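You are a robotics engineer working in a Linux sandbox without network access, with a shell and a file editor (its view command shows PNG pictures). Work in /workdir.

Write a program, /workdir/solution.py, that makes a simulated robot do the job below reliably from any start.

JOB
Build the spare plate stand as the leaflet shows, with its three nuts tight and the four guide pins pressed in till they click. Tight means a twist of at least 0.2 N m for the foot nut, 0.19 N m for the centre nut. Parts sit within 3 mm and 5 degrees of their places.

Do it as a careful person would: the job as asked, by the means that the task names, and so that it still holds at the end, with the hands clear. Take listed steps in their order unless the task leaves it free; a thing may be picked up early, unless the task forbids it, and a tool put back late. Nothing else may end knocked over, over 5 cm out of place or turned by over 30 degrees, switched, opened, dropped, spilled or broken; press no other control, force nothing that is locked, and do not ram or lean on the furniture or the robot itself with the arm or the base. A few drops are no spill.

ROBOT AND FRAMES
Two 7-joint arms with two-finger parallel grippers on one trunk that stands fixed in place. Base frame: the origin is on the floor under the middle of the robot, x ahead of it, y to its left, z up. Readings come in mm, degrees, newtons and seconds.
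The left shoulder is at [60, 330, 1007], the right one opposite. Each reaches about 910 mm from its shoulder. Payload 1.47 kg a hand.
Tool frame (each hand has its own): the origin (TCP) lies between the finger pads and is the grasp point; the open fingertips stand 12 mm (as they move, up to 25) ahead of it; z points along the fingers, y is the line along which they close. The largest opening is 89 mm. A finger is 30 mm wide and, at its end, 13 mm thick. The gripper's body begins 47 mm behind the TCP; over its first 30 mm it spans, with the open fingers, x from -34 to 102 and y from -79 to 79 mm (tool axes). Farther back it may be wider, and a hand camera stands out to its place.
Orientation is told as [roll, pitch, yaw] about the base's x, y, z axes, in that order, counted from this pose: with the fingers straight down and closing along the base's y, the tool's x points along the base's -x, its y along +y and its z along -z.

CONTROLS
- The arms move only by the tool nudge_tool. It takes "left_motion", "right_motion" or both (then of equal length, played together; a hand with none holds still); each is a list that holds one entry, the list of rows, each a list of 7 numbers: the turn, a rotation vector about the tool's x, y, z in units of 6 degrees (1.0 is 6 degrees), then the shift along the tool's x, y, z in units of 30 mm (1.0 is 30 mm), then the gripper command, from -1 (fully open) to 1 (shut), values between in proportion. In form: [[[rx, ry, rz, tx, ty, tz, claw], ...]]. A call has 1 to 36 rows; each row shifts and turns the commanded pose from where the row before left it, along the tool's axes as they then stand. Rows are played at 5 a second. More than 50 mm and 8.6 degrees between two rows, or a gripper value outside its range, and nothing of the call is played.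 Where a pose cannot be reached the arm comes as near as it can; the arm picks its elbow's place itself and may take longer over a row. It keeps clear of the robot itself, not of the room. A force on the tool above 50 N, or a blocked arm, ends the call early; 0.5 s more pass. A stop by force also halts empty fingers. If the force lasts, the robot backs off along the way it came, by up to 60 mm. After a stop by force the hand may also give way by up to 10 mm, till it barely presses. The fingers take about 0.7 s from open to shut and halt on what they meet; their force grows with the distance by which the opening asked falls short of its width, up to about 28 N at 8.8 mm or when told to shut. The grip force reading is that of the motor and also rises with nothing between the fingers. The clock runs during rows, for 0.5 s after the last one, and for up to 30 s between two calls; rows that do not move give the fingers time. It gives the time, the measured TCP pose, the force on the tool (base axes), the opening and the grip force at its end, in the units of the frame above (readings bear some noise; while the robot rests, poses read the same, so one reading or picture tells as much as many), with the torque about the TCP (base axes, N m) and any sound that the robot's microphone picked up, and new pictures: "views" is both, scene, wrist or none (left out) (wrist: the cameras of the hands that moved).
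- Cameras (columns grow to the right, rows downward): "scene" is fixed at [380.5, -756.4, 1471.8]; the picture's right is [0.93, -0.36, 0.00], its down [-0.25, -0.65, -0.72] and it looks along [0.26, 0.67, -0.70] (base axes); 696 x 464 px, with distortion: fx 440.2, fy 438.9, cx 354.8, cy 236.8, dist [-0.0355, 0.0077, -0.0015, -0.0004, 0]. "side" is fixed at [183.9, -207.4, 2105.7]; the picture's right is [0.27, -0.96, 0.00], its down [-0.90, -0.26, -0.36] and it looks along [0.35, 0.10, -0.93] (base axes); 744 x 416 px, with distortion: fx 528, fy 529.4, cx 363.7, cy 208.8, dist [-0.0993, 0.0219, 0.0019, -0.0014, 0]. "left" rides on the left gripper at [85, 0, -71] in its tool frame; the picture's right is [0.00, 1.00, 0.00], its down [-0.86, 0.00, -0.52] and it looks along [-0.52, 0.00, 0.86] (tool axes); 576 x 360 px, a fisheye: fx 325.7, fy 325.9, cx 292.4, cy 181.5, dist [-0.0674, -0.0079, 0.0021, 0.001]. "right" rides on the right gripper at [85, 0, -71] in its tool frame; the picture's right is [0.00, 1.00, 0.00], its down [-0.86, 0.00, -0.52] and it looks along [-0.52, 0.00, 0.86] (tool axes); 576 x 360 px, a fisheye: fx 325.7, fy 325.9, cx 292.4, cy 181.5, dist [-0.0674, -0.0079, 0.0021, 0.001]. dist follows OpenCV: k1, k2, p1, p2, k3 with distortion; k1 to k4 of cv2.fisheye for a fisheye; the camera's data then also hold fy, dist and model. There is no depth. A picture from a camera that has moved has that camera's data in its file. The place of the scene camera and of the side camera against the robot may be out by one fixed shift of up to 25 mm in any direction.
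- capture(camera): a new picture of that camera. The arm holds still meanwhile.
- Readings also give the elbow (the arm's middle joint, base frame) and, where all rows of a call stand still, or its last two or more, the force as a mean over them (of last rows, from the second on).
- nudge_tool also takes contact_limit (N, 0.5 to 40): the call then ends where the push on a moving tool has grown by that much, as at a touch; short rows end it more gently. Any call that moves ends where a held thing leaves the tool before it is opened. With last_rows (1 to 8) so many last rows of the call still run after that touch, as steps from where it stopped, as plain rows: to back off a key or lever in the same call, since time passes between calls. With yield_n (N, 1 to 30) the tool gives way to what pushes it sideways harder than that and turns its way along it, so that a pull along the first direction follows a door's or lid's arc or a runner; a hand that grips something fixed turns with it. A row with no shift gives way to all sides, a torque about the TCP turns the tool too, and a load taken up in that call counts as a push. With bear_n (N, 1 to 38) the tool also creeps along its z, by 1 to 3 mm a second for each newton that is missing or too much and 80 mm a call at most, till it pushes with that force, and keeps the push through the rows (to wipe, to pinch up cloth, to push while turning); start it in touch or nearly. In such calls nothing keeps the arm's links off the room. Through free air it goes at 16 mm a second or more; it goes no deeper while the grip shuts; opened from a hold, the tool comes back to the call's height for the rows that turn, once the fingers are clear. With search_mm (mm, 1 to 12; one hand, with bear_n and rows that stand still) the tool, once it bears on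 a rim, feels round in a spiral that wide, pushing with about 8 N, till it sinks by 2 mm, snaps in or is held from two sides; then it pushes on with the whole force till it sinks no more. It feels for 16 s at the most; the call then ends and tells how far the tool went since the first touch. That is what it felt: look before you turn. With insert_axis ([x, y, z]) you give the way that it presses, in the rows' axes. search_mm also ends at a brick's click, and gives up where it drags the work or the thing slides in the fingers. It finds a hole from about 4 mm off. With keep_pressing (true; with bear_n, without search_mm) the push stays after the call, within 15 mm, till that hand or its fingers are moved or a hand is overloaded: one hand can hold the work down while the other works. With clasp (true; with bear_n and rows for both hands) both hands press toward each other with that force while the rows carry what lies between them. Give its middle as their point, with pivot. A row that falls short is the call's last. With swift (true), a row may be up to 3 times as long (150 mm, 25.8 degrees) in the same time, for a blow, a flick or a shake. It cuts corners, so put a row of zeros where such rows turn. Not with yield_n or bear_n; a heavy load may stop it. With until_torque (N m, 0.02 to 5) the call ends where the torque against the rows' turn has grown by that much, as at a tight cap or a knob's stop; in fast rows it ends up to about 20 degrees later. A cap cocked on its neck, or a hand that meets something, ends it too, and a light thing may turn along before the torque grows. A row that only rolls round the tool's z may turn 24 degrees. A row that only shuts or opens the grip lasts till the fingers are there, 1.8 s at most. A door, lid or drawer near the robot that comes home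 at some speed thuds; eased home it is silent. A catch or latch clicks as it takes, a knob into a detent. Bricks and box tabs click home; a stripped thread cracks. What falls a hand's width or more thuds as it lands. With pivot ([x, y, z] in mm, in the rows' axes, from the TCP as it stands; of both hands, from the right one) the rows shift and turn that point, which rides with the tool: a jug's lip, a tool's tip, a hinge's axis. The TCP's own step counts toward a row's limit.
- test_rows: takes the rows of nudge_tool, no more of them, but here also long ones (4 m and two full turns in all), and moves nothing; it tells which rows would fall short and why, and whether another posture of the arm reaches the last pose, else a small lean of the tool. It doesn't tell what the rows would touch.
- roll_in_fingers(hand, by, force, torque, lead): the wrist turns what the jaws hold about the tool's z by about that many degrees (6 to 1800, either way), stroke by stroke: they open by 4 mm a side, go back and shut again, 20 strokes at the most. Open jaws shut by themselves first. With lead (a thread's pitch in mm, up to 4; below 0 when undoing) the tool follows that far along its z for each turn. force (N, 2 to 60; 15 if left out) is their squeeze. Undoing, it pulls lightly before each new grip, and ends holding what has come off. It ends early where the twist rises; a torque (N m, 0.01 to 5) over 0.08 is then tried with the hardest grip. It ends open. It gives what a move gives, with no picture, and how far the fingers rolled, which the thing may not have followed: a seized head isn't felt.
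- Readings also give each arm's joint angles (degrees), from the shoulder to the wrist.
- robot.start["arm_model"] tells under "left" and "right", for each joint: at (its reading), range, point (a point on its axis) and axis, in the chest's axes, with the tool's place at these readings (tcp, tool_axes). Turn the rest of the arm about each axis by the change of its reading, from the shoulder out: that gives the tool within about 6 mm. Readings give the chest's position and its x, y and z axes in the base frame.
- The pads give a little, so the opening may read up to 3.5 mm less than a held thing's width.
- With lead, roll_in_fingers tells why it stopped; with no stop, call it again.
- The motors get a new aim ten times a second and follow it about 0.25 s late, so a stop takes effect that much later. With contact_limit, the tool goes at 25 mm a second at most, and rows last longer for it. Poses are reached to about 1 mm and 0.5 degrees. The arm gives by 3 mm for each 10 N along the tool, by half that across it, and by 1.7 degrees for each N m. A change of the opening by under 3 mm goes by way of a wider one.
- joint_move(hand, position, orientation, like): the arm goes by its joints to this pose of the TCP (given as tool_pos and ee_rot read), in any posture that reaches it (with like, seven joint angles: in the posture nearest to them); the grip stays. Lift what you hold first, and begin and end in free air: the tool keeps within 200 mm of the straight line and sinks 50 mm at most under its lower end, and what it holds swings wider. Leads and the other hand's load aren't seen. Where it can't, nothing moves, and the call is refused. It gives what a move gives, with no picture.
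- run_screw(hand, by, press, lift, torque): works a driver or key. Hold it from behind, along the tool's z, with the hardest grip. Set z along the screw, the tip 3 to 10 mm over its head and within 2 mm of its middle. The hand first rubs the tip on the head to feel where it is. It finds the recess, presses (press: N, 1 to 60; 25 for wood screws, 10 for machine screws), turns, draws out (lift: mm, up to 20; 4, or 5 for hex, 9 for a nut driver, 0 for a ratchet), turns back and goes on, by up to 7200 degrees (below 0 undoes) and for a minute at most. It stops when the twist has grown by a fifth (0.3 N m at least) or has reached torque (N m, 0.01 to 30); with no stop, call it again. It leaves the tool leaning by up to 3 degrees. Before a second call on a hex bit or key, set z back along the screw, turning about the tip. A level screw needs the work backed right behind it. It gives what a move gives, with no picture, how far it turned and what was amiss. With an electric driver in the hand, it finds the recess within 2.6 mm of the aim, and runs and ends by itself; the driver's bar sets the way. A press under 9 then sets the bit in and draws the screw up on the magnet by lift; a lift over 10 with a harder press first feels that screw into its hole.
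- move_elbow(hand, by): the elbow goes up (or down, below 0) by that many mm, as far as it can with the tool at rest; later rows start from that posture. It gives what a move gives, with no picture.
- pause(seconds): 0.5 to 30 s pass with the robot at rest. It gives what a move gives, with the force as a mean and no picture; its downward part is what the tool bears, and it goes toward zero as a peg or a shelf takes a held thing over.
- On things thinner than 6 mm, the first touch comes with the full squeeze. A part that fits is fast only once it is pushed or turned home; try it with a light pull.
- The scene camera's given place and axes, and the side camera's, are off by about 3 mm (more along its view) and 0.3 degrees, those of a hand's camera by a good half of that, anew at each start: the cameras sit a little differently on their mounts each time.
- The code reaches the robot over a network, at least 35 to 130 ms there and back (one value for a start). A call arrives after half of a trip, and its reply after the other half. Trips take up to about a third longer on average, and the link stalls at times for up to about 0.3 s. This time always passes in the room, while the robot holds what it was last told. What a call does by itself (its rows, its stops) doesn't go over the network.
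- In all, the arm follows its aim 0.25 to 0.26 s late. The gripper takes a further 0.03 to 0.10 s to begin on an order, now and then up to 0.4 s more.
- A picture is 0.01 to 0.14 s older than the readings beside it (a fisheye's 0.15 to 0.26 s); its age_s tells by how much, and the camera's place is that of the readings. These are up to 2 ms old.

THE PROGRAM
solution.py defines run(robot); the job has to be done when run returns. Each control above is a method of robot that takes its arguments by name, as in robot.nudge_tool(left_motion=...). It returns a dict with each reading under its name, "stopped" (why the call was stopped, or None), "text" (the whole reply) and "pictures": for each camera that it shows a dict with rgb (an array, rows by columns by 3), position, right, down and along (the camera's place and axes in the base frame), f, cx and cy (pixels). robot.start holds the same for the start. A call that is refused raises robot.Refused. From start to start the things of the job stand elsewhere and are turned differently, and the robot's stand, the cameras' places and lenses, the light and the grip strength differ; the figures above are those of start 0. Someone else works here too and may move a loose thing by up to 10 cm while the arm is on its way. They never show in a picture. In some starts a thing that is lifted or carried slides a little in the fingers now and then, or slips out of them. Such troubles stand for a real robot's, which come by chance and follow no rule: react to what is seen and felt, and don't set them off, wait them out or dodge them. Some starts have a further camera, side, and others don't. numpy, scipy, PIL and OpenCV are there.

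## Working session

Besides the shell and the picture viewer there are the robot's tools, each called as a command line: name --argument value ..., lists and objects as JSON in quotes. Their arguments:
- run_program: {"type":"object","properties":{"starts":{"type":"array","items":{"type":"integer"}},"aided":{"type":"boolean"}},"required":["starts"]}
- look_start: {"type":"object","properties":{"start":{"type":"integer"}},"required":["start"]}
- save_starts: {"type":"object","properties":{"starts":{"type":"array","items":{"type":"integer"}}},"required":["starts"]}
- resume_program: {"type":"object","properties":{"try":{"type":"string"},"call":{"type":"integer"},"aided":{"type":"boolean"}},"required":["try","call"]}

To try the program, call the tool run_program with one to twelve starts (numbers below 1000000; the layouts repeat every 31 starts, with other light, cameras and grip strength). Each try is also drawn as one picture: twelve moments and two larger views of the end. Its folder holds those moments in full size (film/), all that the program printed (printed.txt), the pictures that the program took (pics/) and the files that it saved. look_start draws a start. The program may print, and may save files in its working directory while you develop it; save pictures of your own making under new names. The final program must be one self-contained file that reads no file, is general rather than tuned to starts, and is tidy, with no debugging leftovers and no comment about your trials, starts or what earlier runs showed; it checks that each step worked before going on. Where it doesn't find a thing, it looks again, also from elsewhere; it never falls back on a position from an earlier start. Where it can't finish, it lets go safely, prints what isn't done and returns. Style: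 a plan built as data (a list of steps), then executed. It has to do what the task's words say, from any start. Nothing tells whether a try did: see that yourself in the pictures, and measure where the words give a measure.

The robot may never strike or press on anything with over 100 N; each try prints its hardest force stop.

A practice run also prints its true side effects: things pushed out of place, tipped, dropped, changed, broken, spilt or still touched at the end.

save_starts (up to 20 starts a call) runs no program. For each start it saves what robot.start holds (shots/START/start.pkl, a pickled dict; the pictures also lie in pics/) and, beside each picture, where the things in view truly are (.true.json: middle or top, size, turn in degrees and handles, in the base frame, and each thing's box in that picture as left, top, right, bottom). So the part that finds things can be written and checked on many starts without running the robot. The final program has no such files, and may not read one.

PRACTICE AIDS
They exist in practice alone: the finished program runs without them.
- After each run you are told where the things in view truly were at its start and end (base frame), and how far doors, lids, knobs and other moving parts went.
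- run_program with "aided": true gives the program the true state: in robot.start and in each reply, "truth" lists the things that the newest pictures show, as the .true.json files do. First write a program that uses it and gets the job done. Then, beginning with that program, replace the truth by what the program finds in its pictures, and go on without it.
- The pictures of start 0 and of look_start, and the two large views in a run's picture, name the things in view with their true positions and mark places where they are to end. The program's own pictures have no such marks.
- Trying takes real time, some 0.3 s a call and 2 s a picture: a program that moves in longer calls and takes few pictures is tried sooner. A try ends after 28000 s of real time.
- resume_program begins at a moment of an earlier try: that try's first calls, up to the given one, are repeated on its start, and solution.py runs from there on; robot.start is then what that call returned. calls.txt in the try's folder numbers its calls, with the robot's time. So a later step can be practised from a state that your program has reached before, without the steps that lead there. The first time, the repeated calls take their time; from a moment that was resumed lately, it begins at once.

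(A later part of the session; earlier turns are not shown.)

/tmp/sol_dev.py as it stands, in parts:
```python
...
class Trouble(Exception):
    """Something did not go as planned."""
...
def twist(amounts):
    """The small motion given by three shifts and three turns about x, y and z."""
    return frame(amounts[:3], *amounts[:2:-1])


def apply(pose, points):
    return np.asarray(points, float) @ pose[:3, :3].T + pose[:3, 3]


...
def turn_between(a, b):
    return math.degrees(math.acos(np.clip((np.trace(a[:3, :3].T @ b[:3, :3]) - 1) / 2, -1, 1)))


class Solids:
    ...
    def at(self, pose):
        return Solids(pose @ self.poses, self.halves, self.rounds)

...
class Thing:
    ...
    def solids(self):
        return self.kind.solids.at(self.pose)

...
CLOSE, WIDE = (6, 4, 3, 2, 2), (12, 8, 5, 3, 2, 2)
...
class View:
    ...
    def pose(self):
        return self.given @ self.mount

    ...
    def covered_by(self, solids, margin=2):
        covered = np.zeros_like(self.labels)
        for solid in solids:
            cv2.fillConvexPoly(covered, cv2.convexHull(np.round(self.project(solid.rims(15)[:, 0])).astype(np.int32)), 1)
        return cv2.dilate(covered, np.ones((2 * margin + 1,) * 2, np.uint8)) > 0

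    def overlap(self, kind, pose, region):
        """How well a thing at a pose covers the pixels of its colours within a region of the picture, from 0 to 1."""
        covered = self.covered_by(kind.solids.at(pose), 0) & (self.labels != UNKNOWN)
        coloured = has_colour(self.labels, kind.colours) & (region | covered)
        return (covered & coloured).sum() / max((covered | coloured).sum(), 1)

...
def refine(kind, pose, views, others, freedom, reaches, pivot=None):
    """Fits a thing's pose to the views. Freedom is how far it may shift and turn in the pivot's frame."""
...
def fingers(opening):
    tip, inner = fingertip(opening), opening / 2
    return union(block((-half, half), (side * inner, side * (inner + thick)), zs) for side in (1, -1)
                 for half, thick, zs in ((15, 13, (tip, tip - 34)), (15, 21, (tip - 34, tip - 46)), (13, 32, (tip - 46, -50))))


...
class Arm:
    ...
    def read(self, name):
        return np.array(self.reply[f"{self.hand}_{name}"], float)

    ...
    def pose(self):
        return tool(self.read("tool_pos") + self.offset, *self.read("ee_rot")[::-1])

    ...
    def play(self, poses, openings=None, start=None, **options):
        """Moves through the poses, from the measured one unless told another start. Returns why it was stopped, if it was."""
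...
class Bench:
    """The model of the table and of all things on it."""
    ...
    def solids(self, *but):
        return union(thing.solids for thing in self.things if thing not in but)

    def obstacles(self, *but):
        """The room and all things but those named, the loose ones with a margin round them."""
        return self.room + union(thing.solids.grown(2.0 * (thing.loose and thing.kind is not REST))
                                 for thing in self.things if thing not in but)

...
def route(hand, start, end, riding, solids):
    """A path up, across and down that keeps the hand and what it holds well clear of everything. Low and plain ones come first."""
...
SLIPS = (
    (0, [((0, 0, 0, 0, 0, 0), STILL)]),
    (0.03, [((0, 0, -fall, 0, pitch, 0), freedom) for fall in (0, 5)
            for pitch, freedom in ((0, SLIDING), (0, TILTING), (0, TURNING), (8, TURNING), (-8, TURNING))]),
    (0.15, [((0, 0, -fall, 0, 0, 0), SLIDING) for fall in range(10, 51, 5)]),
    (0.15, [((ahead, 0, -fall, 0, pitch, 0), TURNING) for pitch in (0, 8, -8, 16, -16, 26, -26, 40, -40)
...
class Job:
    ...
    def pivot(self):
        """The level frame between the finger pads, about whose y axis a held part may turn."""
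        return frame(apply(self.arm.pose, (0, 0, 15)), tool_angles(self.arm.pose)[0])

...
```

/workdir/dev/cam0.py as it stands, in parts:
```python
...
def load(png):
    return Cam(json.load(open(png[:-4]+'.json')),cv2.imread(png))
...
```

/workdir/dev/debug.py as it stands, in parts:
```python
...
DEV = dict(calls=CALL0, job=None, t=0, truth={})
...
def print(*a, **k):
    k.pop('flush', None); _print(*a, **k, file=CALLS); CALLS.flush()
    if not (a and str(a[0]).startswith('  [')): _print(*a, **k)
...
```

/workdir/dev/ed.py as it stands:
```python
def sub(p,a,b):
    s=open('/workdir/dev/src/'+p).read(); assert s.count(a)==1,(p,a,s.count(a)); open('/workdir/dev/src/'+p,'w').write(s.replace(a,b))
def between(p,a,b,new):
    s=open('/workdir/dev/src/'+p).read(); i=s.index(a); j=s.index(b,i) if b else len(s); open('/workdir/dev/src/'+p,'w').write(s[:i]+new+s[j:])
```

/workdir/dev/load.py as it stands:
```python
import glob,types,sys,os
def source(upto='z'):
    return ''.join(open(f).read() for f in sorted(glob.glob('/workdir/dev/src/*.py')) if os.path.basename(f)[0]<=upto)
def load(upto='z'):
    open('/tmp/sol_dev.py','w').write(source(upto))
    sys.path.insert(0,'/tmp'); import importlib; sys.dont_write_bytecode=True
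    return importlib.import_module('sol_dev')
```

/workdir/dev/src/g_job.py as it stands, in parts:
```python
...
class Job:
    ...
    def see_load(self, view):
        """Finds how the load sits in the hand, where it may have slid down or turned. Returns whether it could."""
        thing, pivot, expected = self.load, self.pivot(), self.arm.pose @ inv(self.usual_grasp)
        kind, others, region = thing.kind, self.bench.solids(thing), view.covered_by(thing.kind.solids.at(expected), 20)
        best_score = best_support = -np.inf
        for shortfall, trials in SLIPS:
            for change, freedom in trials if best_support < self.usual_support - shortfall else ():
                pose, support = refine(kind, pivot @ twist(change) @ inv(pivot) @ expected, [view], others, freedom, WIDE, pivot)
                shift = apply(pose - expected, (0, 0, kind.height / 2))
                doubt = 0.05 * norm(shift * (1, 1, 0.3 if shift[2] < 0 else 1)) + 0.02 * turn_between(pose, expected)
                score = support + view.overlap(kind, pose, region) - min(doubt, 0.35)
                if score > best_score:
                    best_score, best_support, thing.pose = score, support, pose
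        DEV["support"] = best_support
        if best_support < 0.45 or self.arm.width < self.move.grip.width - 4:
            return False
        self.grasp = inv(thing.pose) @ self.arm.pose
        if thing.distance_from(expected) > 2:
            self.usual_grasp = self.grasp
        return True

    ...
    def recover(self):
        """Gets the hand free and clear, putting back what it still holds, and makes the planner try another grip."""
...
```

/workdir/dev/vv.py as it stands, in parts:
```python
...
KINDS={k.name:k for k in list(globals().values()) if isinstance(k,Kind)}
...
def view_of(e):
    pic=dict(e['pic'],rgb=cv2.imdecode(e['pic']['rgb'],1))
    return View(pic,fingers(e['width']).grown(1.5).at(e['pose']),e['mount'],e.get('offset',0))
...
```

```bash
cd /workdir; cat dev/vv.py; cat > dev/h6.py <<'E'
# list candidates of see_load for a sighting
import sys,glob
want=[(a.split(':')[0],int(a.split(':')[1])) for a in sys.argv[1:]]; sys.argv=sys.argv[:1]
exec(open('/workdir/dev/vv.py').read())
import sol_dev,re; sol_dev.DEV={}
from types import SimpleNamespace as NS
for r in pickle.load(open('/tmp/held.pkl','rb')):
  for e,t in r['seen']:
    if (r['run'],e['call']) not in want: continue
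    k=KINDS[r['kind']]; e0=r['take']; j=Job.__new__(Job); j.load=Thing(k,r['P']); j.grasp=j.usual_grasp=inv(r['P'])@e0['pose']; j.usual_support=r['sup']
    rel0=apply(inv(e0['pose']),r['truth']['centre'])-apply(inv(e0['pose']),apply(r['P'],(0,0,k.height/2)))
    j.arm=NS(pose=e['pose'],width=10); j.bench=Bench(); j.bench.things=[Thing(KINDS[n_],p) for n_,p,l,ld in e['things'] if not ld]
    view=view_of(e); pivot=j.pivot(); expected=e['pose']@inv(j.grasp); others=j.bench.solids(); region=view.covered_by(k.solids.at(expected),20)
    print(r['run'],e['call'],'usual',r['sup'],'truth',t['centre'],t['tilt'],'rel0',rel0, 'take tilt', r['truth']['tilt'])
    for sh,trials in SLIPS[:2]:
        for change,freedom in trials:
            P,s=refine(k,pivot@twist(change)@inv(pivot)@expected,[view],others,freedom,WIDE,pivot)
            err=pivot[:3,:3].T@(apply(P,(0,0,k.height/2))+e['pose'][:3,:3]@rel0-t['centre']); shift=apply(P-expected,(0,0,k.height/2))
            doubt=0.05*norm(shift*(1,1,0.3 if shift[2]<0 else 1))+0.02*turn_between(P,expected); o=view.overlap(k,P,region)
            print('  ',change,freedom,'err',err,'shift',pivot[:3,:3].T@shift,'turn %.1f sup %.2f ov %.2f doubt %.2f score %.2f'%(turn_between(P,expected),s,o,doubt,s+o-doubt))
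E
OMP_NUM_THREADS=1 python dev/h6.py 026_start29:386 017_start11:87 019_start45:91
```

```text
UPTO='g'; exec(open('/workdir/dev/vt.py').read().split('def fingers')[0])
exec('names='+open('/workdir/dev/vt.py').read().split('\nnames=')[1])
KINDS={k.name:k for k in list(globals().values()) if isinstance(k,Kind)}
def logs(run):
    L=pickle.load(open(f'/workdir/runs/{run}/views.pkl','rb'))
    return {e['call']:e for e in L}
def view_of(e):
    pic=dict(e['pic'],rgb=cv2.imdecode(e['pic']['rgb'],1))
    return View(pic,fingers(e['width']).grown(1.5).at(e['pose']),e['mount'],e.get('offset',0))
def others_of(e,kind,P):
    return union(KINDS[n].solids.at(p) for n,p,l,ld in e['things'] if not (n==kind.name and norm(p[:3,3]-P[:3,3])<12) and not ld)
def six(P): return np.r_[P[:3,3],Rotation.from_matrix(P[:3,:3]).as_euler('xyz',degrees=True)]
if __name__=='__main__' and len(sys.argv)>2:
    L=logs(sys.argv[1]); ims=[]
    for c in sys.argv[2:]:
        e=L[int(c)]; v=view_of(e)
        full=cv2.imdecode(e['pic']['rgb'],1)[...,::-1]; full=cv2.copyMakeBorder(cv2.resize(full,(420,262)),0,158,0,0,0); cv2.putText(full,c+' '+e['by'],(5,290),0,.6,(255,255,255)); ims.append(full)
        for n,p0,P,s,who in e.get('fits',[])[:3]:
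            im=overlay(v,KINDS[n],P,420,others_of(e,KINDS[n],P)); cv2.putText(im,f'{c} {who} {s:.2f}',(5,18),0,.6,(0,255,255)); ims.append(im)
    sheet(ims,4)
017_start11 87 usual 0.8217821782178217 truth [480.0, 23.0, 961.0] 1 rel0 [ 2.59  0.13 -2.43] take tilt 0
   (0, 0, 0, 0, 0, 0) (0.3, 0.5, 0.5, 0.3, 0.3, 0.7) err [0.2  0.1  0.44] shift [-0.32 -0.17 -0.2 ] turn 0.4 sup 0.56 ov 0.82 doubt 0.03 score 1.36
   (0, 0, 0, 0, 0, 0) (0.3, 0.5, 4, 0.3, 0.3, 0.7) err [0.3  0.17 0.2 ] shift [-0.22 -0.11 -0.43] turn 0.5 sup 0.67 ov 0.82 doubt 0.02 score 1.47
   (0, 0, 0, 0, 0, 0) (0.3, 0.5, 0.5, 0.3, 3, 0.7) err [0.46 0.19 0.23] shift [-0.06 -0.08 -0.4 ] turn 0.8 sup 0.65 ov 0.82 doubt 0.02 score 1.44
   (0, 0, 0, 0, 0, 0) (3, 0.5, 3, 0.5, 4, 1) err [-2.49  0.36  2.97] shift [-3.01  0.09  2.33] turn 1.1 sup 0.84 ov 0.85 doubt 0.21 score 1.48
   (0, 0, 0, 0, 8, 0) (3, 0.5, 3, 0.5, 4, 1) err [-2.51  0.36  2.97] shift [-3.03  0.08  2.34] turn 1.2 sup 0.85 ov 0.85 doubt 0.21 score 1.49
   (0, 0, 0, 0, -8, 0) (3, 0.5, 3, 0.5, 4, 1) err [-2.48  0.36  2.96] shift [-3.    0.09  2.33] turn 1.1 sup 0.85 ov 0.85 doubt 0.21 score 1.49
   (0, 0, -5, 0, 0, 0) (0.3, 0.5, 4, 0.3, 0.3, 0.7) err [0.33 0.15 0.15] shift [-0.19 -0.13 -0.48] turn 0.5 sup 0.67 ov 0.82 doubt 0.02 score 1.47
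   (0, 0, -5, 0, 0, 0) (0.3, 0.5, 0.5, 0.3, 3, 0.7) err [-1.36  0.17 -3.63] shift [-1.88 -0.1  -4.26] turn 4.0 sup 0.62 ov 0.82 doubt 0.19 score 1.25
   (0, 0, -5, 0, 0, 0) (3, 0.5, 3, 0.5, 4, 1) err [-2.47  0.36  2.91] shift [-2.99  0.08  2.28] turn 1.1 sup 0.84 ov 0.85 doubt 0.21 score 1.49
   (0, 0, -5, 0, 8, 0) (3, 0.5, 3, 0.5, 4, 1) err [-2.77  0.22 -0.43] shift [-3.29 -0.05 -1.06] turn 3.8 sup 0.75 ov 0.84 doubt 0.24 score 1.35
   (0, 0, -5, 0, -8, 0) (3, 0.5, 3, 0.5, 4, 1) err [-2.53  0.37  2.78] shift [-3.05  0.1   2.15] turn 0.7 sup 0.83 ov 0.85 doubt 0.20 score 1.48
019_start45 91 usual 0.8984375 truth [529.0, -75.0, 865.0] 3 rel0 [0.15 0.01 0.75] take tilt 0
   (0, 0, 0, 0, 0, 0) (0.3, 0.5, 0.5, 0.3, 0.3, 0.7) err [ 0.15 -0.29 -0.66] shift [-0.15 -0.17  0.34] turn 0.5 sup 0.51 ov 0.50 doubt 0.03 score 0.98
   (0, 0, 0, 0, 0, 0) (0.3, 0.5, 4, 0.3, 0.3, 0.7) err [ 0.13 -0.22 -0.11] shift [-0.17 -0.11  0.89] turn 0.5 sup 0.53 ov 0.50 doubt 0.06 score 0.98
   (0, 0, 0, 0, 0, 0) (0.3, 0.5, 0.5, 0.3, 3, 0.7) err [-0.67 -0.34 -0.95] shift [-0.97 -0.23  0.04] turn 2.1 sup 0.72 ov 0.52 doubt 0.09 score 1.15
   (0, 0, 0, 0, 0, 0) (3, 0.5, 3, 0.5, 4, 1) err [-1.44 -0.37 -0.59] shift [-1.74 -0.25  0.4 ] turn 1.4 sup 0.75 ov 0.51 doubt 0.12 score 1.15
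   (0, 0, 0, 0, 8, 0) (3, 0.5, 3, 0.5, 4, 1) err [-5.48 -0.17 -2.75] shift [-5.78 -0.05 -1.76] turn 9.2 sup 0.48 ov 0.50 doubt 0.47 score 0.51
   (0, 0, 0, 0, -8, 0) (3, 0.5, 3, 0.5, 4, 1) err [-1.45 -0.37 -0.52] shift [-1.75 -0.25  0.48] turn 1.3 sup 0.74 ov 0.51 doubt 0.12 score 1.14
   (0, 0, -5, 0, 0, 0) (0.3, 0.5, 4, 0.3, 0.3, 0.7) err [ 0.11 -0.23 -0.2 ] shift [-0.19 -0.12  0.8 ] turn 0.5 sup 0.53 ov 0.50 doubt 0.05 score 0.98
   (0, 0, -5, 0, 0, 0) (0.3, 0.5, 0.5, 0.3, 3, 0.7) err [-0.84 -0.27 -5.66] shift [-1.14 -0.16 -4.66] turn 2.6 sup 0.59 ov 0.52 doubt 0.14 score 0.96
   (0, 0, -5, 0, 0, 0) (3, 0.5, 3, 0.5, 4, 1) err [-0.65 -0.28 -4.92] shift [-0.95 -0.17 -3.92] turn 2.5 sup 0.78 ov 0.52 doubt 0.13 score 1.17
   (0, 0, -5, 0, 8, 0) (3, 0.5, 3, 0.5, 4, 1) err [-3.79 -0.34 -4.28] shift [-4.09 -0.23 -3.28] turn 6.7 sup 0.55 ov 0.51 doubt 0.34 score 0.71
   (0, 0, -5, 0, -8, 0) (3, 0.5, 3, 0.5, 4, 1) err [-1.5  -0.41 -4.  ] shift [-1.8  -0.3  -3.01] turn 1.6 sup 0.62 ov 0.51 doubt 0.13 score 1.00
026_start29 386 usual 0.7916666666666666 truth [632.0, -24.0, 956.0] 0 rel0 [-0.82 -0.72 -0.68] take tilt 0
   (0, 0, 0, 0, 0, 0) (0.3, 0.5, 0.5, 0.3, 0.3, 0.7) err [ 0.28 -0.6   0.53] shift [-0.09 -0.31  0.22] turn 0.1 sup 0.75 ov 0.87 doubt 0.02 score 1.60
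   (0, 0, 0, 0, 0, 0) (0.3, 0.5, 4, 0.3, 0.3, 0.7) err [ 0.23 -0.59  0.71] shift [-0.14 -0.3   0.4 ] turn 0.1 sup 0.72 ov 0.87 doubt 0.03 score 1.56
   (0, 0, 0, 0, 0, 0) (0.3, 0.5, 0.5, 0.3, 3, 0.7) err [ 0.27 -0.6   0.53] shift [-0.1  -0.31  0.22] turn 0.1 sup 0.74 ov 0.87 doubt 0.02 score 1.59
   (0, 0, 0, 0, 0, 0) (3, 0.5, 3, 0.5, 4, 1) err [ 0.08 -0.54  0.9 ] shift [-0.29 -0.25  0.59] turn 0.3 sup 0.73 ov 0.87 doubt 0.04 score 1.56
   (0, 0, 0, 0, 8, 0) (3, 0.5, 3, 0.5, 4, 1) err [-0.02 -0.51  1.11] shift [-0.39 -0.22  0.8 ] turn 0.6 sup 0.75 ov 0.87 doubt 0.06 score 1.56
   (0, 0, 0, 0, -8, 0) (3, 0.5, 3, 0.5, 4, 1) err [ 2.22 -0.61 -1.93] shift [ 1.85 -0.32 -2.24] turn 2.9 sup 0.91 ov 0.86 doubt 0.16 score 1.60
   (0, 0, -5, 0, 0, 0) (0.3, 0.5, 4, 0.3, 0.3, 0.7) err [ 0.25 -0.6   0.64] shift [-0.12 -0.31  0.33] turn 0.1 sup 0.73 ov 0.87 doubt 0.02 score 1.57
   (0, 0, -5, 0, 0, 0) (0.3, 0.5, 0.5, 0.3, 3, 0.7) err [ 3.12 -0.7  -3.57] shift [ 2.75 -0.41 -3.88] turn 4.9 sup 0.78 ov 0.85 doubt 0.25 score 1.38
   (0, 0, -5, 0, 0, 0) (3, 0.5, 3, 0.5, 4, 1) err [ 0.19 -0.61  0.66] shift [-0.18 -0.32  0.35] turn 0.1 sup 0.73 ov 0.87 doubt 0.03 score 1.57
   (0, 0, -5, 0, 8, 0) (3, 0.5, 3, 0.5, 4, 1) err [-3.39 -0.48 -2.87] shift [-3.76 -0.19 -3.18] turn 7.9 sup 0.60 ov 0.82 doubt 0.35 score 1.06
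   (0, 0, -5, 0, -8, 0) (3, 0.5, 3, 0.5, 4, 1) err [ 4.06 -0.82 -4.23] shift [ 3.69 -0.52 -4.53] turn 5.9 sup 0.83 ov 0.84 doubt 0.32 score 1.35
```

```bash
cd /workdir; python - <<'E'
exec(open('dev/ed.py').read())
sub('g_job.py','+ 0.02 * turn_between(pose, expected)','+ 0.025 * turn_between(pose, expected)')
E
export OMP_NUM_THREADS=1; (timeout 570 python dev/p1.py 4 5 > /tmp/p0.txt 2>&1 &  timeout 570 python dev/p1.py 24 26 > /tmp/p1.txt 2>&1; wait); cat /tmp/p0.txt /tmp/p1.txt; python dev/mk.py from=026_start13:8 call=416 forget=slide at='(611,39)' arm=left last=9; grep -n "^41[0-9] \|^40[5-9] " runs/026_start13/trace.txt | cut -c1-220
```

```text
4 [r-25 60] foo:l46/6[l-25 60] sli:l65/8>twist slide[917. 188.]> sli:l46/6[r10 120] 16s
5  col:l46/6(0 slide 1 [162.5  12.5])[r-25 50][l-25 70][l0 120] 30s
24 [r-25 60][l-25 60] sli:l46/6[r10 120] 22s
26  col:r46/6(40 slide 0 [-77.5 352.5])[r-25 60][l39 70][r0 120] 27s
resume 026_start13 call 416
454:405 876.6 nudge l2 {'contact_limit': 8} [674.6, 46.9, 825.0] [-0.1, -0.1, 149.8] F[0.4, 0.0, 0.1] T[0.0, 0.0, -0.01] w54.7 0.2 J[21, 51, 6]  
455:406 877.7 pause l {'seconds': 0.5} [674.7, 46.9, 825.1] [-0.1, 0.0, 149.8] F[-0.9, 0.6, 0.9] T[0.01, -0.03, 0.03] w54.7 0.1 J[21, 51, 6]  
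457:408 879.1 nudge l1  [675.8, 46.5, 820.5] [0.3, -0.1, 150.1] F[0.0, -0.5, 0.6] T[0.03, 0.0, -0.01] w54.7 0.0 J[21, 51, 6]  
458:409 880.0 nudge l1  [676.5, 47.7, 820.3] [-0.2, 0.0, 150.1] F[0.7, 0.0, -0.7] T[-0.02, 0.0, 0.0] w54.7 0.1 J[21, 51, 6]  
459:410 881.7 nudge l1  [676.5, 47.8, 820.4] [-0.2, 0.0, 150.1] F[0.2, 0.0, 0.0] T[0.0, -0.03, 0.05] w42.9 28.0 J[21, 51, 6]  
460:411 882.9 pause l {'seconds': 0.5} [676.5, 47.8, 820.4] [-0.2, 0.0, 150.1] F[0.0, -0.3, -0.3] T[0.01, -0.01, -0.02] w42.9 28.3 J[21, 51, 6]  
462:413 884.5 nudge l3  [675.5, 48.9, 845.5] [-0.2, -0.1, 150.1] F[1.6, 0.4, -2.9] T[-0.01, -0.01, 0.01] w42.9 27.9 J[21, 49, 6]  
463:414 887.2 nudge l14  [610.5, 37.1, 1023.1] [-0.2, 0.3, 123.8] F[0.0, 0.2, 0.9] T[0.07, -0.08, -0.03] w0.0 22.6 J[21, 32, 11] STOP row 10 (left): the held thing left the tool ['heard: thud']
465:415 888.1 nudge l1  [611.3, 38.6, 1021.1] [-0.2, 0.1, 124.0] F[0.3, -0.7, -0.3] T[-0.01, -0.03, 0.03] w0.0 23.0 J[21, 32, 11]  
467:416 889.1 nudge l1  [612.8, 37.7, 1039.7] [-0.2, 0.1, 124.0] F[0.3, -0.3, -0.2] T[-0.01, -0.02, -0.02] w0.0 22.9 J[21, 33, 11]  
469:417 892.8 nudge l15  [634.8, 54.2, 940.6] [0.0, 11.9, -147.9] F[0.7, 1.2, -0.6] T[-0.01, 0.03, -0.02] w88.7 0.0 J[32, 30, -4]  
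470:418 894.0 pause l {'seconds': 0.5} [634.7, 54.0, 940.2] [-0.1, 11.9, -148.0] F[0.5, -0.1, -0.6] T[0.01, -0.01, -0.03] w88.7 0.1 J[32, 30, -4]  
```

resume_program --try "026_start13" --call 416 --aided true

```text
start 13: the program ran to its end; ended at 890 s after 17 calls; force stops 0; side effects: none; picture: runs/027_start13/film.png
truly, at the start (base frame, mm): stand column middle [748.0, 246.0, 808.0], turned 132.0 degrees; stand slide middle [466.0, 213.0, 785.0], turned -115.0 degrees; nest carrier middle [467.0, -184.0, 756.0], turned -170.0 degrees; nest rail middle [542.0, 374.0, 748.0], turned -86.0 degrees; nest rail middle [613.0, 234.0, 748.0], turned -108.0 degrees; foot nut middle [735.0, 102.0, 748.0], turned 165.0 degrees; foot nut middle [635.0, -20.0, 748.0], turned 168.0 degrees; centre nut middle [602.0, -168.0, 746.0], turned -15.0 degrees; guide pin middle [659.0, -315.0, 759.0], turned 137.0 degrees; guide pin middle [455.0, -303.0, 759.0], turned 125.0 degrees; guide pin middle [635.0, -357.0, 759.0], turned 75.0 degrees; guide pin middle [536.0, -492.0, 759.0], turned 175.0 degrees; wooden rest middle [486.0, -175.0, 746.0], turned -87.0 degrees; stand base middle [530.0, 25.0, 757.0], turned -90.0 degrees; parts holder middle [530.0, -380.0, 748.0], turned -90.0 degrees; leaflet middle [784.0, -265.0, 873.0], turned -90.0 degrees
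truly, at the end (base frame, mm): stand column middle [506.0, 16.0, 821.0], turned 81.0 degrees; stand slide middle [680.0, 48.0, 785.0], turned 150.0 degrees; nest carrier middle [467.0, -184.0, 756.0], turned -170.0 degrees; nest rail middle [542.0, 374.0, 748.0], turned -86.0 degrees; nest rail middle [613.0, 234.0, 748.0], turned -108.0 degrees; foot nut middle [735.0, 102.0, 748.0], turned 165.0 degrees; foot nut middle [518.0, 94.0, 767.0], turned -34.0 degrees; centre nut middle [602.0, -168.0, 746.0], turned -15.0 degrees; guide pin middle [659.0, -315.0, 759.0], turned 137.0 degrees; guide pin middle [455.0, -303.0, 759.0], turned 125.0 degrees; guide pin middle [635.0, -357.0, 759.0], turned 75.0 degrees; guide pin middle [536.0, -492.0, 759.0], turned 175.0 degrees; stand base middle [506.0, 17.0, 757.0], turned -99.0 degrees; wooden rest middle [486.0, -175.0, 746.0], turned -87.0 degrees; leaflet middle [784.0, -265.0, 873.0], turned -90.0 degrees; parts holder middle [530.0, -380.0, 748.0], turned -90.0 degrees
STEP 8 call 416 t 0 real 0 put the slide in the column
put the slide in the column: the left arm falls short of where it should go
STEP 8 call 418 t 877 real 2 put the slide in the column
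put the slide in the column: the left arm falls short of where it should go
STEP 8 call 420 t 878 real 3 put the slide in the column
put the slide in the column: the left arm falls short of where it should go
STEP 8 call 422 t 880 real 4 put the slide in the column
put the slide in the column: the left arm falls short of where it should go
STEP 8 call 424 t 882 real 5 put the slide in the column
put the slide in the column: the left arm falls short of where it should go
STEP 8 call 426 t 884 real 6 put the slide in the column
put the slide in the column: the left arm falls short of where it should go
STEP 8 call 428 t 885 real 7 put the slide in the column
put the slide in the column: the left arm falls short of where it should go
STEP 8 call 430 t 887 real 9 put the slide in the column
put the slide in the column: the left arm falls short of where it should go
giving up: the left arm falls short of where it should go
Not done: put the slide in the column
END call 433 t 890 real 11 cpu 2
```

```bash
cd /workdir; cut -c1-420 runs/027_start13/trace.txt | head -20; grep -n "" runs/027_start13/calls.txt | sed -n 1,3p | cut -c1-200; tail -20 runs/027_start13/calls.txt | cut -c1-200
```

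```text
STEP 8 call 416 t 0 real 0 put the slide in the column
417 875.8 nudge l7  [653.7, 44.6, 941.4] [-0.1, 1.0, -137.8] F[-0.1, 0.1, -0.1] T[0.0, -0.04, -0.01] w88.9 0.0 J[18, 41, 14]  ['left hand out of reach, approached as far as the arm can: row 6 (row 6: the arm would meet the other arm; short by 10.0 mm and 7.0 degrees)']
put the slide in the column: the left arm falls short of where it should go
418 876.6 nudge l3  [653.9, 44.1, 944.1] [-0.1, 0.9, -137.8] F[0.6, 0.9, -0.5] T[-0.01, 0.02, 0.05] w88.9 0.2 J[18, 41, 14]  ['left hand out of reach, approached as far as the arm can: row 1 (row 1: the arm would meet the other arm; short by 16.0 mm and 0.0 degrees)']
STEP 8 call 418 t 877 real 2 put the slide in the column
419 877.5 nudge l10  [653.9, 44.2, 943.8] [-0.1, 0.9, -137.8] F[-0.6, -0.4, -0.5] T[0.0, -0.01, 0.03] w88.9 0.0 J[18, 41, 14]  ['left hand out of reach, approached as far as the arm can: row 1 (row 1: the arm would meet the other arm; short by 29.0 mm and 0.0 degrees)']
put the slide in the column: the left arm falls short of where it should go
420 878.4 nudge l3  [653.9, 44.2, 943.9] [-0.1, 0.9, -137.8] F[0.1, -0.3, 0.4] T[0.01, -0.02, -0.01] w88.9 0.1 J[18, 41, 14]  ['left hand out of reach, approached as far as the arm can: row 1 (row 1: the arm would meet the other arm; short by 21.0 mm and 0.0 degrees)']
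STEP 8 call 420 t 878 real 3 put the slide in the column
421 879.3 nudge l10  [653.9, 44.2, 943.9] [-0.1, 0.9, -137.8] F[0.3, -0.2, -0.2] T[0.0, 0.0, -0.03] w88.9 0.0 J[18, 41, 14]  ['left hand out of reach, approached as far as the arm can: row 1 (row 1: the arm would meet the other arm; short by 31.0 mm and 0.0 degrees)']
put the slide in the column: the left arm falls short of where it should go
422 880.1 nudge l3  [653.9, 44.2, 943.9] [-0.1, 0.9, -137.8] F[-0.2, -0.4, -0.4] T[-0.01, -0.01, -0.01] w88.9 0.1 J[18, 41, 14]  ['left hand out of reach, approached as far as the arm can: row 1 (row 1: the arm would meet the other arm; short by 21.0 mm and 0.0 degrees)']
STEP 8 call 422 t 880 real 4 put the slide in the column
423 881.0 nudge l10  [653.9, 44.2, 943.9] [-0.1, 0.9, -137.8] F[0.5, 0.6, -1.1] T[0.0, 0.04, -0.02] w88.9 0.0 J[18, 41, 14]  ['left hand out of reach, approached as far as the arm can: row 1 (row 1: the arm would meet the other arm; short by 31.0 mm and 0.0 degrees)']
put the slide in the column: the left arm falls short of where it should go
424 881.9 nudge l3  [653.9, 44.2, 943.9] [-0.1, 0.9, -137.8] F[-0.1, -0.4, 0.0] T[-0.03, -0.02, 0.0] w88.9 0.1 J[18, 41, 14]  ['left hand out of reach, approached as far as the arm can: row 1 (row 1: the arm would meet the other arm; short by 22.0 mm and 0.0 degrees)']
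STEP 8 call 424 t 882 real 5 put the slide in the column
425 882.8 nudge l10  [653.9, 44.2, 943.9] [-0.1, 0.9, -137.8] F[0.0, -0.1, -0.5] T[0.03, -0.02, -0.02] w88.9 0.1 J[18, 41, 14]  ['left hand out of reach, approached as far as the arm can: row 1 (row 1: the arm would meet the other arm; short by 30.0 mm and 0.0 degrees)']
put the slide in the column: the left arm falls short of where it should go
426 883.6 nudge l3  [653.9, 44.2, 943.9] [-0.1, 0.9, -137.8] F[-0.2, -0.1, -0.5] T[0.02, 0.0, -0.04] w88.9 0.0 J[18, 41, 14]  ['left hand out of reach, approached as far as the arm can: row 1 (row 1: the arm would meet the other arm; short by 19.0 mm and 0.0 degrees)']
1:1 3.7 s joint_move
2:2 4.8 s pause
3:3 5.0 s capture
414 871.0 s nudge_tool
415 871.8 s nudge_tool
416 873.9 s nudge_tool
417 875.8 s nudge_tool
418 876.6 s nudge_tool
419 877.5 s nudge_tool
420 878.4 s nudge_tool
421 879.3 s nudge_tool
422 880.1 s nudge_tool
423 881.0 s nudge_tool
424 881.9 s nudge_tool
425 882.8 s nudge_tool
426 883.6 s nudge_tool
427 884.5 s nudge_tool
428 885.4 s nudge_tool
429 886.3 s nudge_tool
430 887.1 s nudge_tool
431 888.1 s nudge_tool
432 889.0 s nudge_tool
433 889.9 s nudge_tool
```

View /workdir/runs/027_start13/film.png

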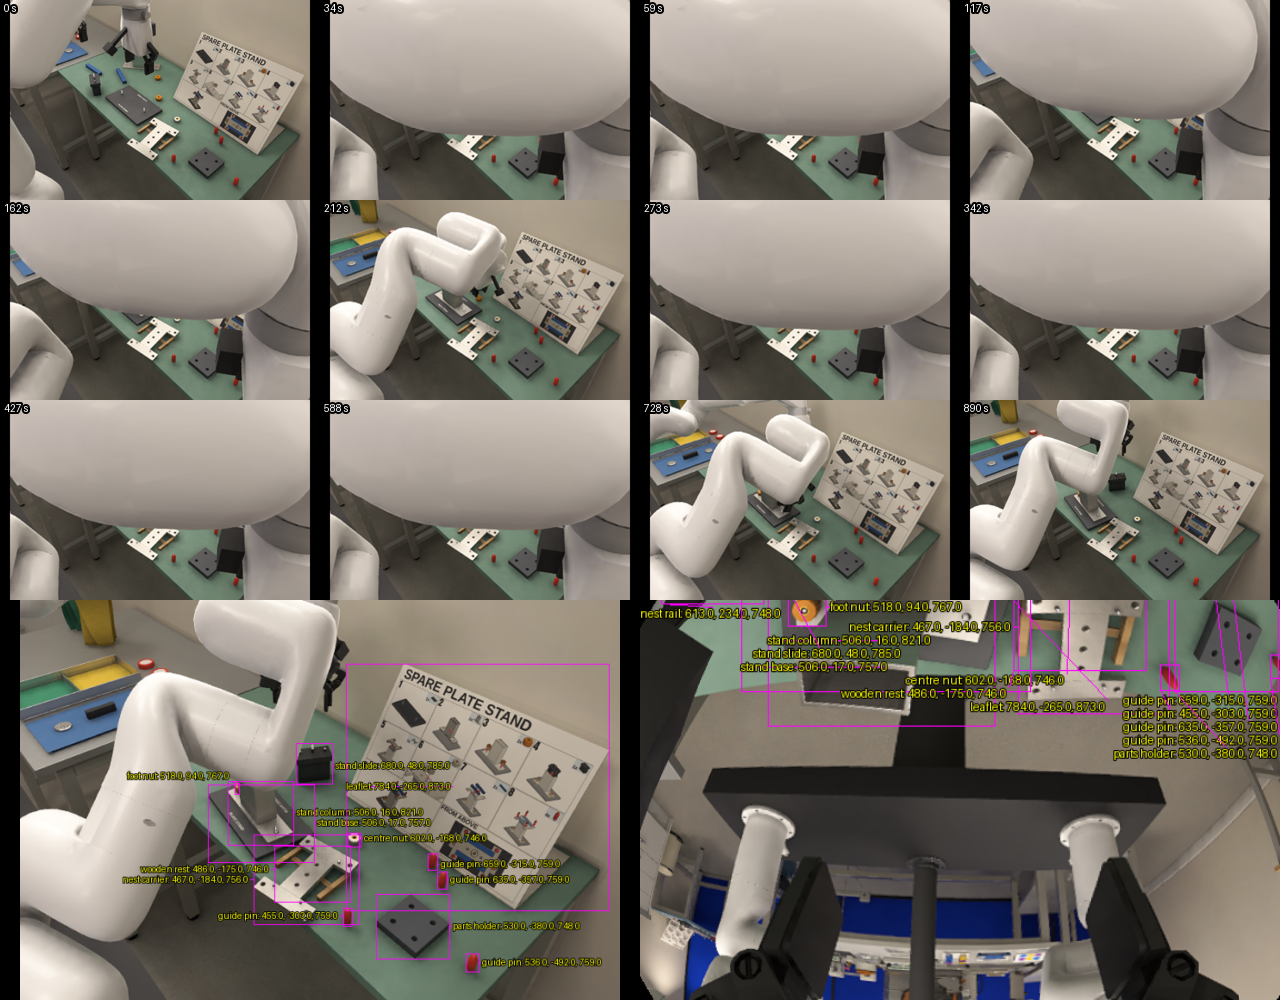

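```bash
cd /workdir; cat > dev/x7.py <<'E'

# dev: drop parts on purpose to test recovery
import random
DROPS = {'column': 1, 'foot nut': 2, 'slide': 1, 'carrier': 1, 'centre nut': 1, 'rail': 2, 'guide pin': 2}
_travel = Job.travel
def travel(self, pose, opening=0.0):
    name = self.load and self.load.kind.name
    if DROPS.get(name) and self.move.purpose == 'fit' and sys._getframe(1).f_code.co_name == 'set_in' and (name, id(DEV.get('seat'))) not in DEV.setdefault('dropped', set()):
        DROPS[name] -= 1; DEV['dropped'].add((name, id(DEV.get('seat'))))
        arm = self.arm; riding = fingers(arm.width) + self.load.kind.solids.at(inv(self.grasp))
        path = route(arm.hand, arm.pose, pose, riding, self.bench.obstacles(self.load))
        rnd = random.Random(round(float(arm.pose[:3, 3].sum()) * 10)); k = rnd.randint(1, max(1, min(11, len(path) - 4)))
        path = path[:k + 3]; wide = arm.width + 5
        arm.play(path, [0] * k + [wide] * (len(path) - k)); arm.opening = 0
        print('   injected drop', name, 'row', k, arm.pose[:3, 3].round())
        raise Trouble('the part slipped out (injected)')
    _travel(self, pose, opening)
Job.travel = travel
_fit = Job.set_in
def set_in(self, seat):
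    DEV['seat'] = seat
    _fit(self, seat)
Job.set_in = set_in
_attempt = Job.attempt
def attempt(self, title, *a):
    ok = _attempt(self, title, *a)
    if not ok and not any(w in title for w in ('column', 'slide', 'carrier', 'find')):
        print('   FAILED', title)
        try: self.recover()
        except Trouble: pass
        return True
    return ok
Job.attempt = attempt
E
python dev/mk.py quiet skip=5,7,12 exp=dev/x7.py
```

```text
(no output)
```

run_program --starts '[13,17,18,20]' --aided true

```text
start 13: the program ran to its end; ended at 2314 s after 723 calls; force stops 0; side effects: ps knob on the floor; picture: runs/028_start13/film.png
truly, at the start (base frame, mm): stand column middle [748.0, 246.0, 808.0], turned 132.0 degrees; stand slide middle [466.0, 213.0, 785.0], turned -115.0 degrees; nest carrier middle [467.0, -184.0, 756.0], turned -170.0 degrees; nest rail middle [542.0, 374.0, 748.0], turned -86.0 degrees; nest rail middle [613.0, 234.0, 748.0], turned -108.0 degrees; foot nut middle [735.0, 102.0, 748.0], turned 165.0 degrees; foot nut middle [635.0, -20.0, 748.0], turned 168.0 degrees; centre nut middle [602.0, -168.0, 746.0], turned -15.0 degrees; guide pin middle [659.0, -315.0, 759.0], turned 137.0 degrees; guide pin middle [455.0, -303.0, 759.0], turned 125.0 degrees; guide pin middle [635.0, -357.0, 759.0], turned 75.0 degrees; guide pin middle [536.0, -492.0, 759.0], turned 175.0 degrees; wooden rest middle [486.0, -175.0, 746.0], turned -87.0 degrees; stand base middle [530.0, 25.0, 757.0], turned -90.0 degrees; parts holder middle [530.0, -380.0, 748.0], turned -90.0 degrees; leaflet middle [784.0, -265.0, 873.0], turned -90.0 degrees
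truly, at the end (base frame, mm): stand column middle [531.0, 25.0, 821.0], turned 90.0 degrees; stand slide middle [647.0, -155.0, 761.0], turned -94.0 degrees; nest carrier middle [467.0, -184.0, 756.0], turned -170.0 degrees; nest rail middle [542.0, 374.0, 748.0], turned -86.0 degrees; nest rail middle [613.0, 234.0, 748.0], turned -108.0 degrees; foot nut middle [346.0, 359.0, 8.0], turned -36.0 degrees; foot nut middle [530.0, 103.0, 773.0], turned -39.0 degrees; centre nut middle [602.0, -168.0, 746.0], turned -15.0 degrees; guide pin middle [659.0, -315.0, 759.0], turned 137.0 degrees; guide pin middle [455.0, -303.0, 759.0], turned 125.0 degrees; guide pin middle [635.0, -357.0, 759.0], turned 75.0 degrees; guide pin middle [536.0, -492.0, 759.0], turned 175.0 degrees; tin lid middle [430.0, 638.0, 757.0], turned -90.0 degrees
   injected drop column row 1 [702. 196. 939.]
set the column on the base: the part slipped out (injected)
   injected drop foot nut row 1 [634. -26. 934.]
put on the first foot nut: the part slipped out (injected)
   injected drop foot nut row 11 [ 623.   76. 1007.]
put on the second foot nut: the part slipped out (injected)
put on the second foot nut: no foot nut is within reach
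put on the second foot nut: no foot nut is within reach
put on the second foot nut: no foot nut is within reach
put on the second foot nut: no foot nut is within reach
put on the second foot nut: no foot nut is within reach
put on the second foot nut: no foot nut is within reach
put on the second foot nut: no foot nut is within reach
   FAILED put on the second foot nut
   injected drop slide row 5 [ 620.   39. 1022.]
put the slide in the column: the part slipped out (injected)
put the slide in the column: no slide is within reach
put the slide in the column: no slide is within reach
put the slide in the column: no slide is within reach
put the slide in the column: no slide is within reach
put the slide in the column: no slide is within reach
put the slide in the column: no slide is within reach
put the slide in the column: no slide is within reach
Not done: put the slide in the column, bring far parts nearer, lay the carrier on the slide, put on the centre nut, lay rail 1, lay rail 2, press in guide pin 1, press in guide pin 2, press in guide pin 3, press in guide pin 4, check the rails and pins, take the hands away
END call 723 t 2314 real 3141 cpu 1292

start 17: the program ran to its end; ended at 3613 s after 1287 calls; force stops 0; side effects: ps slide was dropped, not set down; ps rail was dropped, not set down; ps column was dropped, not set down; ps carrier was dropped, not set down; picture: runs/028_start17/film.png
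truly, at the start (base frame, mm): stand column middle [777.0, 323.0, 808.0], turned -136.0 degrees; stand slide middle [687.0, 129.0, 785.0], turned 36.0 degrees; nest carrier middle [506.0, -196.0, 760.0], turned -106.0 degrees; nest rail middle [523.0, 348.0, 748.0], turned 8.0 degrees; nest rail middle [533.0, 228.0, 748.0], turned 54.0 degrees; foot nut middle [633.0, 402.0, 748.0], turned 148.0 degrees; foot nut middle [635.0, -137.0, 748.0], turned -129.0 degrees; centre nut middle [762.0, 45.0, 746.0], turned 72.0 degrees; guide pin middle [454.0, -370.0, 759.0], turned 90.0 degrees; guide pin middle [430.0, -463.0, 759.0], turned 6.0 degrees; guide pin middle [436.0, -319.0, 759.0], turned 19.0 degrees; guide pin middle [613.0, -232.0, 759.0], turned -95.0 degrees; wooden rest middle [506.0, -196.0, 746.0], turned -106.0 degrees; parts holder middle [530.0, -380.0, 748.0], turned -90.0 degrees; leaflet middle [783.0, -254.0, 873.0], turned -90.0 degrees; stand base middle [530.0, 25.0, 757.0], turned -90.0 degrees
truly, at the end (base frame, mm): stand column middle [530.0, 24.0, 821.0], turned 90.0 degrees; stand slide middle [531.0, 24.0, 879.0], turned 90.0 degrees; nest carrier middle [530.0, 24.0, 911.0], turned -89.0 degrees; nest rail middle [561.0, 25.0, 921.0], turned -90.0 degrees; nest rail middle [500.0, 24.0, 921.0], turned 90.0 degrees; foot nut middle [530.0, 103.0, 773.0], turned -123.0 degrees; foot nut middle [530.0, 3.0, 773.0], turned -6.0 degrees; centre nut middle [531.0, 24.0, 925.0], turned 62.0 degrees; guide pin middle [481.0, -38.0, 925.0], turned -90.0 degrees; guide pin middle [581.0, -37.0, 925.0], turned 6.0 degrees; guide pin middle [581.0, 87.0, 925.0], turned 130.0 degrees; guide pin middle [480.0, 86.0, 925.0], turned 4.0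 degrees; tin lid middle [430.0, 638.0, 757.0], turned -90.0 degrees
   injected drop column row 7 [694. 223. 997.]
set the column on the base: the part slipped out (injected)
   injected drop foot nut row 11 [ 505.   83. 1005.]
put on the first foot nut: the part slipped out (injected)
put on the second foot nut: no foot nut is within reach
put on the second foot nut: no foot nut is within reach
put on the second foot nut: no foot nut is within reach
put on the second foot nut: no foot nut is within reach
put on the second foot nut: no foot nut is within reach
put on the second foot nut: no foot nut is within reach
put on the second foot nut: no foot nut is within reach
put on the second foot nut: no foot nut is within reach
   FAILED put on the second foot nut
   injected drop slide row 6 [ 651.  105. 1022.]
put the slide in the column: the part slipped out (injected)
   injected drop carrier row 6 [ 517. -100. 1000.]
lay the carrier on the slide: the part slipped out (injected)
   injected drop centre nut row 6 [660.  37. 976.]
put on the centre nut: the part slipped out (injected)
   injected drop rail row 6 [ 541.  212. 1001.]
lay rail 1: the part slipped out (injected)
   injected drop rail row 2 [563. 352. 962.]
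lay rail 2: the part slipped out (injected)
   injected drop guide pin row 1 [ 603. -225.  941.]
press in guide pin 1: the part slipped out (injected)
   injected drop guide pin row 1 [ 433. -317.  939.]
press in guide pin 2: the part slipped out (injected)
The stand is built.
END call 1287 t 3613 real 4625 cpu 1897

start 18: the program ran to its end; ended at 2304 s after 1117 calls; force stops 0; side effects: ps slide was dropped, not set down; ps rail was dropped, not set down; ps rail was dropped, not set down; picture: runs/028_start18/film.png
truly, at the start (base frame, mm): stand column middle [754.0, 388.0, 808.0], turned -62.0 degrees; stand slide middle [676.0, 217.0, 785.0], turned -47.0 degrees; nest carrier middle [541.0, -182.0, 760.0], turned -71.0 degrees; nest rail middle [508.0, 287.0, 748.0], turned -7.0 degrees; nest rail middle [476.0, 460.0, 748.0], turned -52.0 degrees; foot nut middle [652.0, 35.0, 748.0], turned 177.0 degrees; foot nut middle [430.0, -7.0, 748.0], turned 170.0 degrees; centre nut middle [725.0, 24.0, 746.0], turned 173.0 degrees; guide pin middle [491.0, -65.0, 759.0], turned 147.0 degrees; guide pin middle [630.0, -352.0, 759.0], turned -126.0 degrees; guide pin middle [641.0, -407.0, 759.0], turned 124.0 degrees; guide pin middle [524.0, -406.0, 759.0], turned -135.0 degrees; wooden rest middle [520.0, -165.0, 746.0], turned -90.0 degrees; parts holder middle [530.0, -330.0, 748.0], turned -90.0 degrees; stand base middle [530.0, 75.0, 757.0], turned -90.0 degrees; leaflet middle [779.0, -241.0, 873.0], turned -91.0 degrees
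truly, at the end (base frame, mm): stand column middle [530.0, 74.0, 821.0], turned 90.0 degrees; stand slide middle [530.0, 74.0, 879.0], turned 91.0 degrees; nest carrier middle [530.0, 74.0, 911.0], turned -89.0 degrees; nest rail middle [499.0, 74.0, 921.0], turned -89.0 degrees; nest rail middle [561.0, 75.0, 921.0], turned -89.0 degrees; foot nut middle [530.0, -3.0, 773.0], turned -128.0 degrees; foot nut middle [530.0, 153.0, 773.0], turned -85.0 degrees; centre nut middle [530.0, 74.0, 925.0], turned 177.0 degrees; guide pin middle [493.0, -131.0, 747.0], turned -180.0 degrees; guide pin middle [479.0, 135.0, 925.0], turned -139.0 degrees; guide pin middle [579.0, 137.0, 925.0], turned 170.0 degrees; guide pin middle [481.0, 11.0, 925.0], turned 124.0 degrees; tin lid middle [430.0, 688.0, 757.0], turned -90.0 degrees
   injected drop column row 3 [712. 332. 994.]
set the column on the base: the part slipped out (injected)
   injected drop foot nut row 7 [ 554.  132. 1006.]
put on the first foot nut: the part slipped out (injected)
   injected drop foot nut row 4 [602.  52. 946.]
put on the second foot nut: the part slipped out (injected)
   injected drop slide row 7 [556.  99. 991.]
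put the slide in the column: the part slipped out (injected)
   injected drop carrier row 2 [ 540. -181.  972.]
lay the carrier on the slide: the part slipped out (injected)
lay the carrier on the slide: the stand is not where it was
lay the carrier on the slide: the part slipped out of the left hand
   injected drop centre nut row 8 [560.  65. 977.]
put on the centre nut: the part slipped out (injected)
   injected drop rail row 5 [ 481.  259. 1002.]
lay rail 1: the part slipped out (injected)
   injected drop rail row 9 [ 514.  338. 1002.]
lay rail 2: the part slipped out (injected)
   injected drop guide pin row 9 [ 491.  -33. 1002.]
press in guide pin 1: the part slipped out (injected)
   injected drop guide pin row 8 [ 547. -238. 1005.]
press in guide pin 2: the part slipped out (injected)
press in guide pin 4: no guide pin is within reach
press in guide pin 4: no guide pin is within reach
press in guide pin 4: no guide pin is within reach
press in guide pin 4: no guide pin is within reach
press in guide pin 4: no guide pin is within reach
press in guide pin 4: no guide pin is within reach
press in guide pin 4: no guide pin is within reach
press in guide pin 4: no guide pin is within reach
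   FAILED press in guide pin 4
check the rails and pins: no guide pin is within reach
check the rails and pins: no guide pin is within reach
check the rails and pins: no guide pin is within reach
check the rails and pins: no guide pin is within reach
check the rails and pins: no guide pin is within reach
check the rails and pins: no guide pin is within reach
check the rails and pins: no guide pin is within reach
check the rails and pins: no guide pin is within reach
   FAILED check the rails and pins
The stand is built.
END call 1117 t 2304 real 5098 cpu 2863

start 20: the program ran to its end; ended at 1090 s after 681 calls; force stops 0; side effects: none; picture: runs/028_start20/film.png
truly, at the start (base frame, mm): stand column middle [626.0, 224.0, 808.0], turned -89.0 degrees; stand slide middle [736.0, 214.0, 785.0], turned -21.0 degrees; nest carrier middle [520.0, -315.0, 760.0], turned -90.0 degrees; nest rail middle [504.0, 338.0, 748.0], turned -173.0 degrees; nest rail middle [516.0, 139.0, 748.0], turned -96.0 degrees; foot nut middle [463.0, 238.0, 748.0], turned -92.0 degrees; foot nut middle [670.0, 55.0, 748.0], turned 121.0 degrees; centre nut middle [425.0, -227.0, 746.0], turned 102.0 degrees; guide pin middle [614.0, -306.0, 759.0], turned 109.0 degrees; guide pin middle [629.0, -349.0, 759.0], turned 63.0 degrees; guide pin middle [610.0, -428.0, 759.0], turned 118.0 degrees; guide pin middle [457.0, -451.0, 759.0], turned -145.0 degrees; stand base middle [530.0, -75.0, 757.0], turned -90.0 degrees; wooden rest middle [520.0, -315.0, 746.0], turned -90.0 degrees; tin lid middle [430.0, 538.0, 757.0], turned -90.0 degrees; leaflet middle [763.0, -308.0, 873.0], turned -93.0 degrees
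truly, at the end (base frame, mm): stand column middle [531.0, -75.0, 821.0], turned -90.0 degrees; stand slide middle [531.0, -75.0, 879.0], turned -90.0 degrees; nest carrier middle [531.0, -76.0, 911.0], turned -90.0 degrees; nest rail middle [562.0, -75.0, 921.0], turned -90.0 degrees; nest rail middle [500.0, -75.0, 921.0], turned -90.0 degrees; foot nut middle [530.0, -153.0, 773.0], turned 43.0 degrees; foot nut middle [530.0, 3.0, 773.0], turned -115.0 degrees; centre nut middle [530.0, -75.0, 919.0], turned 0.0 degrees; guide pin middle [480.0, -14.0, 925.0], turned 95.0 degrees; guide pin middle [581.0, -138.0, 925.0], turned 138.0 degrees; guide pin middle [581.0, -13.0, 925.0], turned 163.0 degrees; guide pin middle [481.0, -138.0, 925.0], turned -115.0 degrees; tin lid middle [430.0, 538.0, 757.0], turned -90.0 degrees; steriliser tin middle [430.0, 752.0, 758.0], turned -90.0 degrees
   injected drop column row 1 [603. 158. 935.]
set the column on the base: the part slipped out (injected)
   injected drop foot nut row 11 [606.  40. 886.]
put on the first foot nut: the part slipped out (injected)
   injected drop foot nut row 5 [ 462.  216. 1008.]
put on the second foot nut: the part slipped out (injected)
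   injected drop slide row 3 [ 712.  185. 1024.]
put the slide in the column: the part slipped out (injected)
   injected drop carrier row 2 [ 521. -315.  966.]
lay the carrier on the slide: the part slipped out (injected)
   injected drop centre nut row 6 [ 478. -153. 1005.]
put on the centre nut: the part slipped out (injected)
   injected drop rail row 3 [ 518.  172. 1002.]
lay rail 1: the part slipped out (injected)
   injected drop rail row 6 [496. 248. 999.]
lay rail 2: the part slipped out (injected)
   injected drop guide pin row 5 [ 604. -268. 1006.]
press in guide pin 1: the part slipped out (injected)
   injected drop guide pin row 5 [ 616. -284. 1006.]
press in guide pin 2: the part slipped out (injected)
The stand is built.
END call 681 t 1090 real 1171 cpu 156
```

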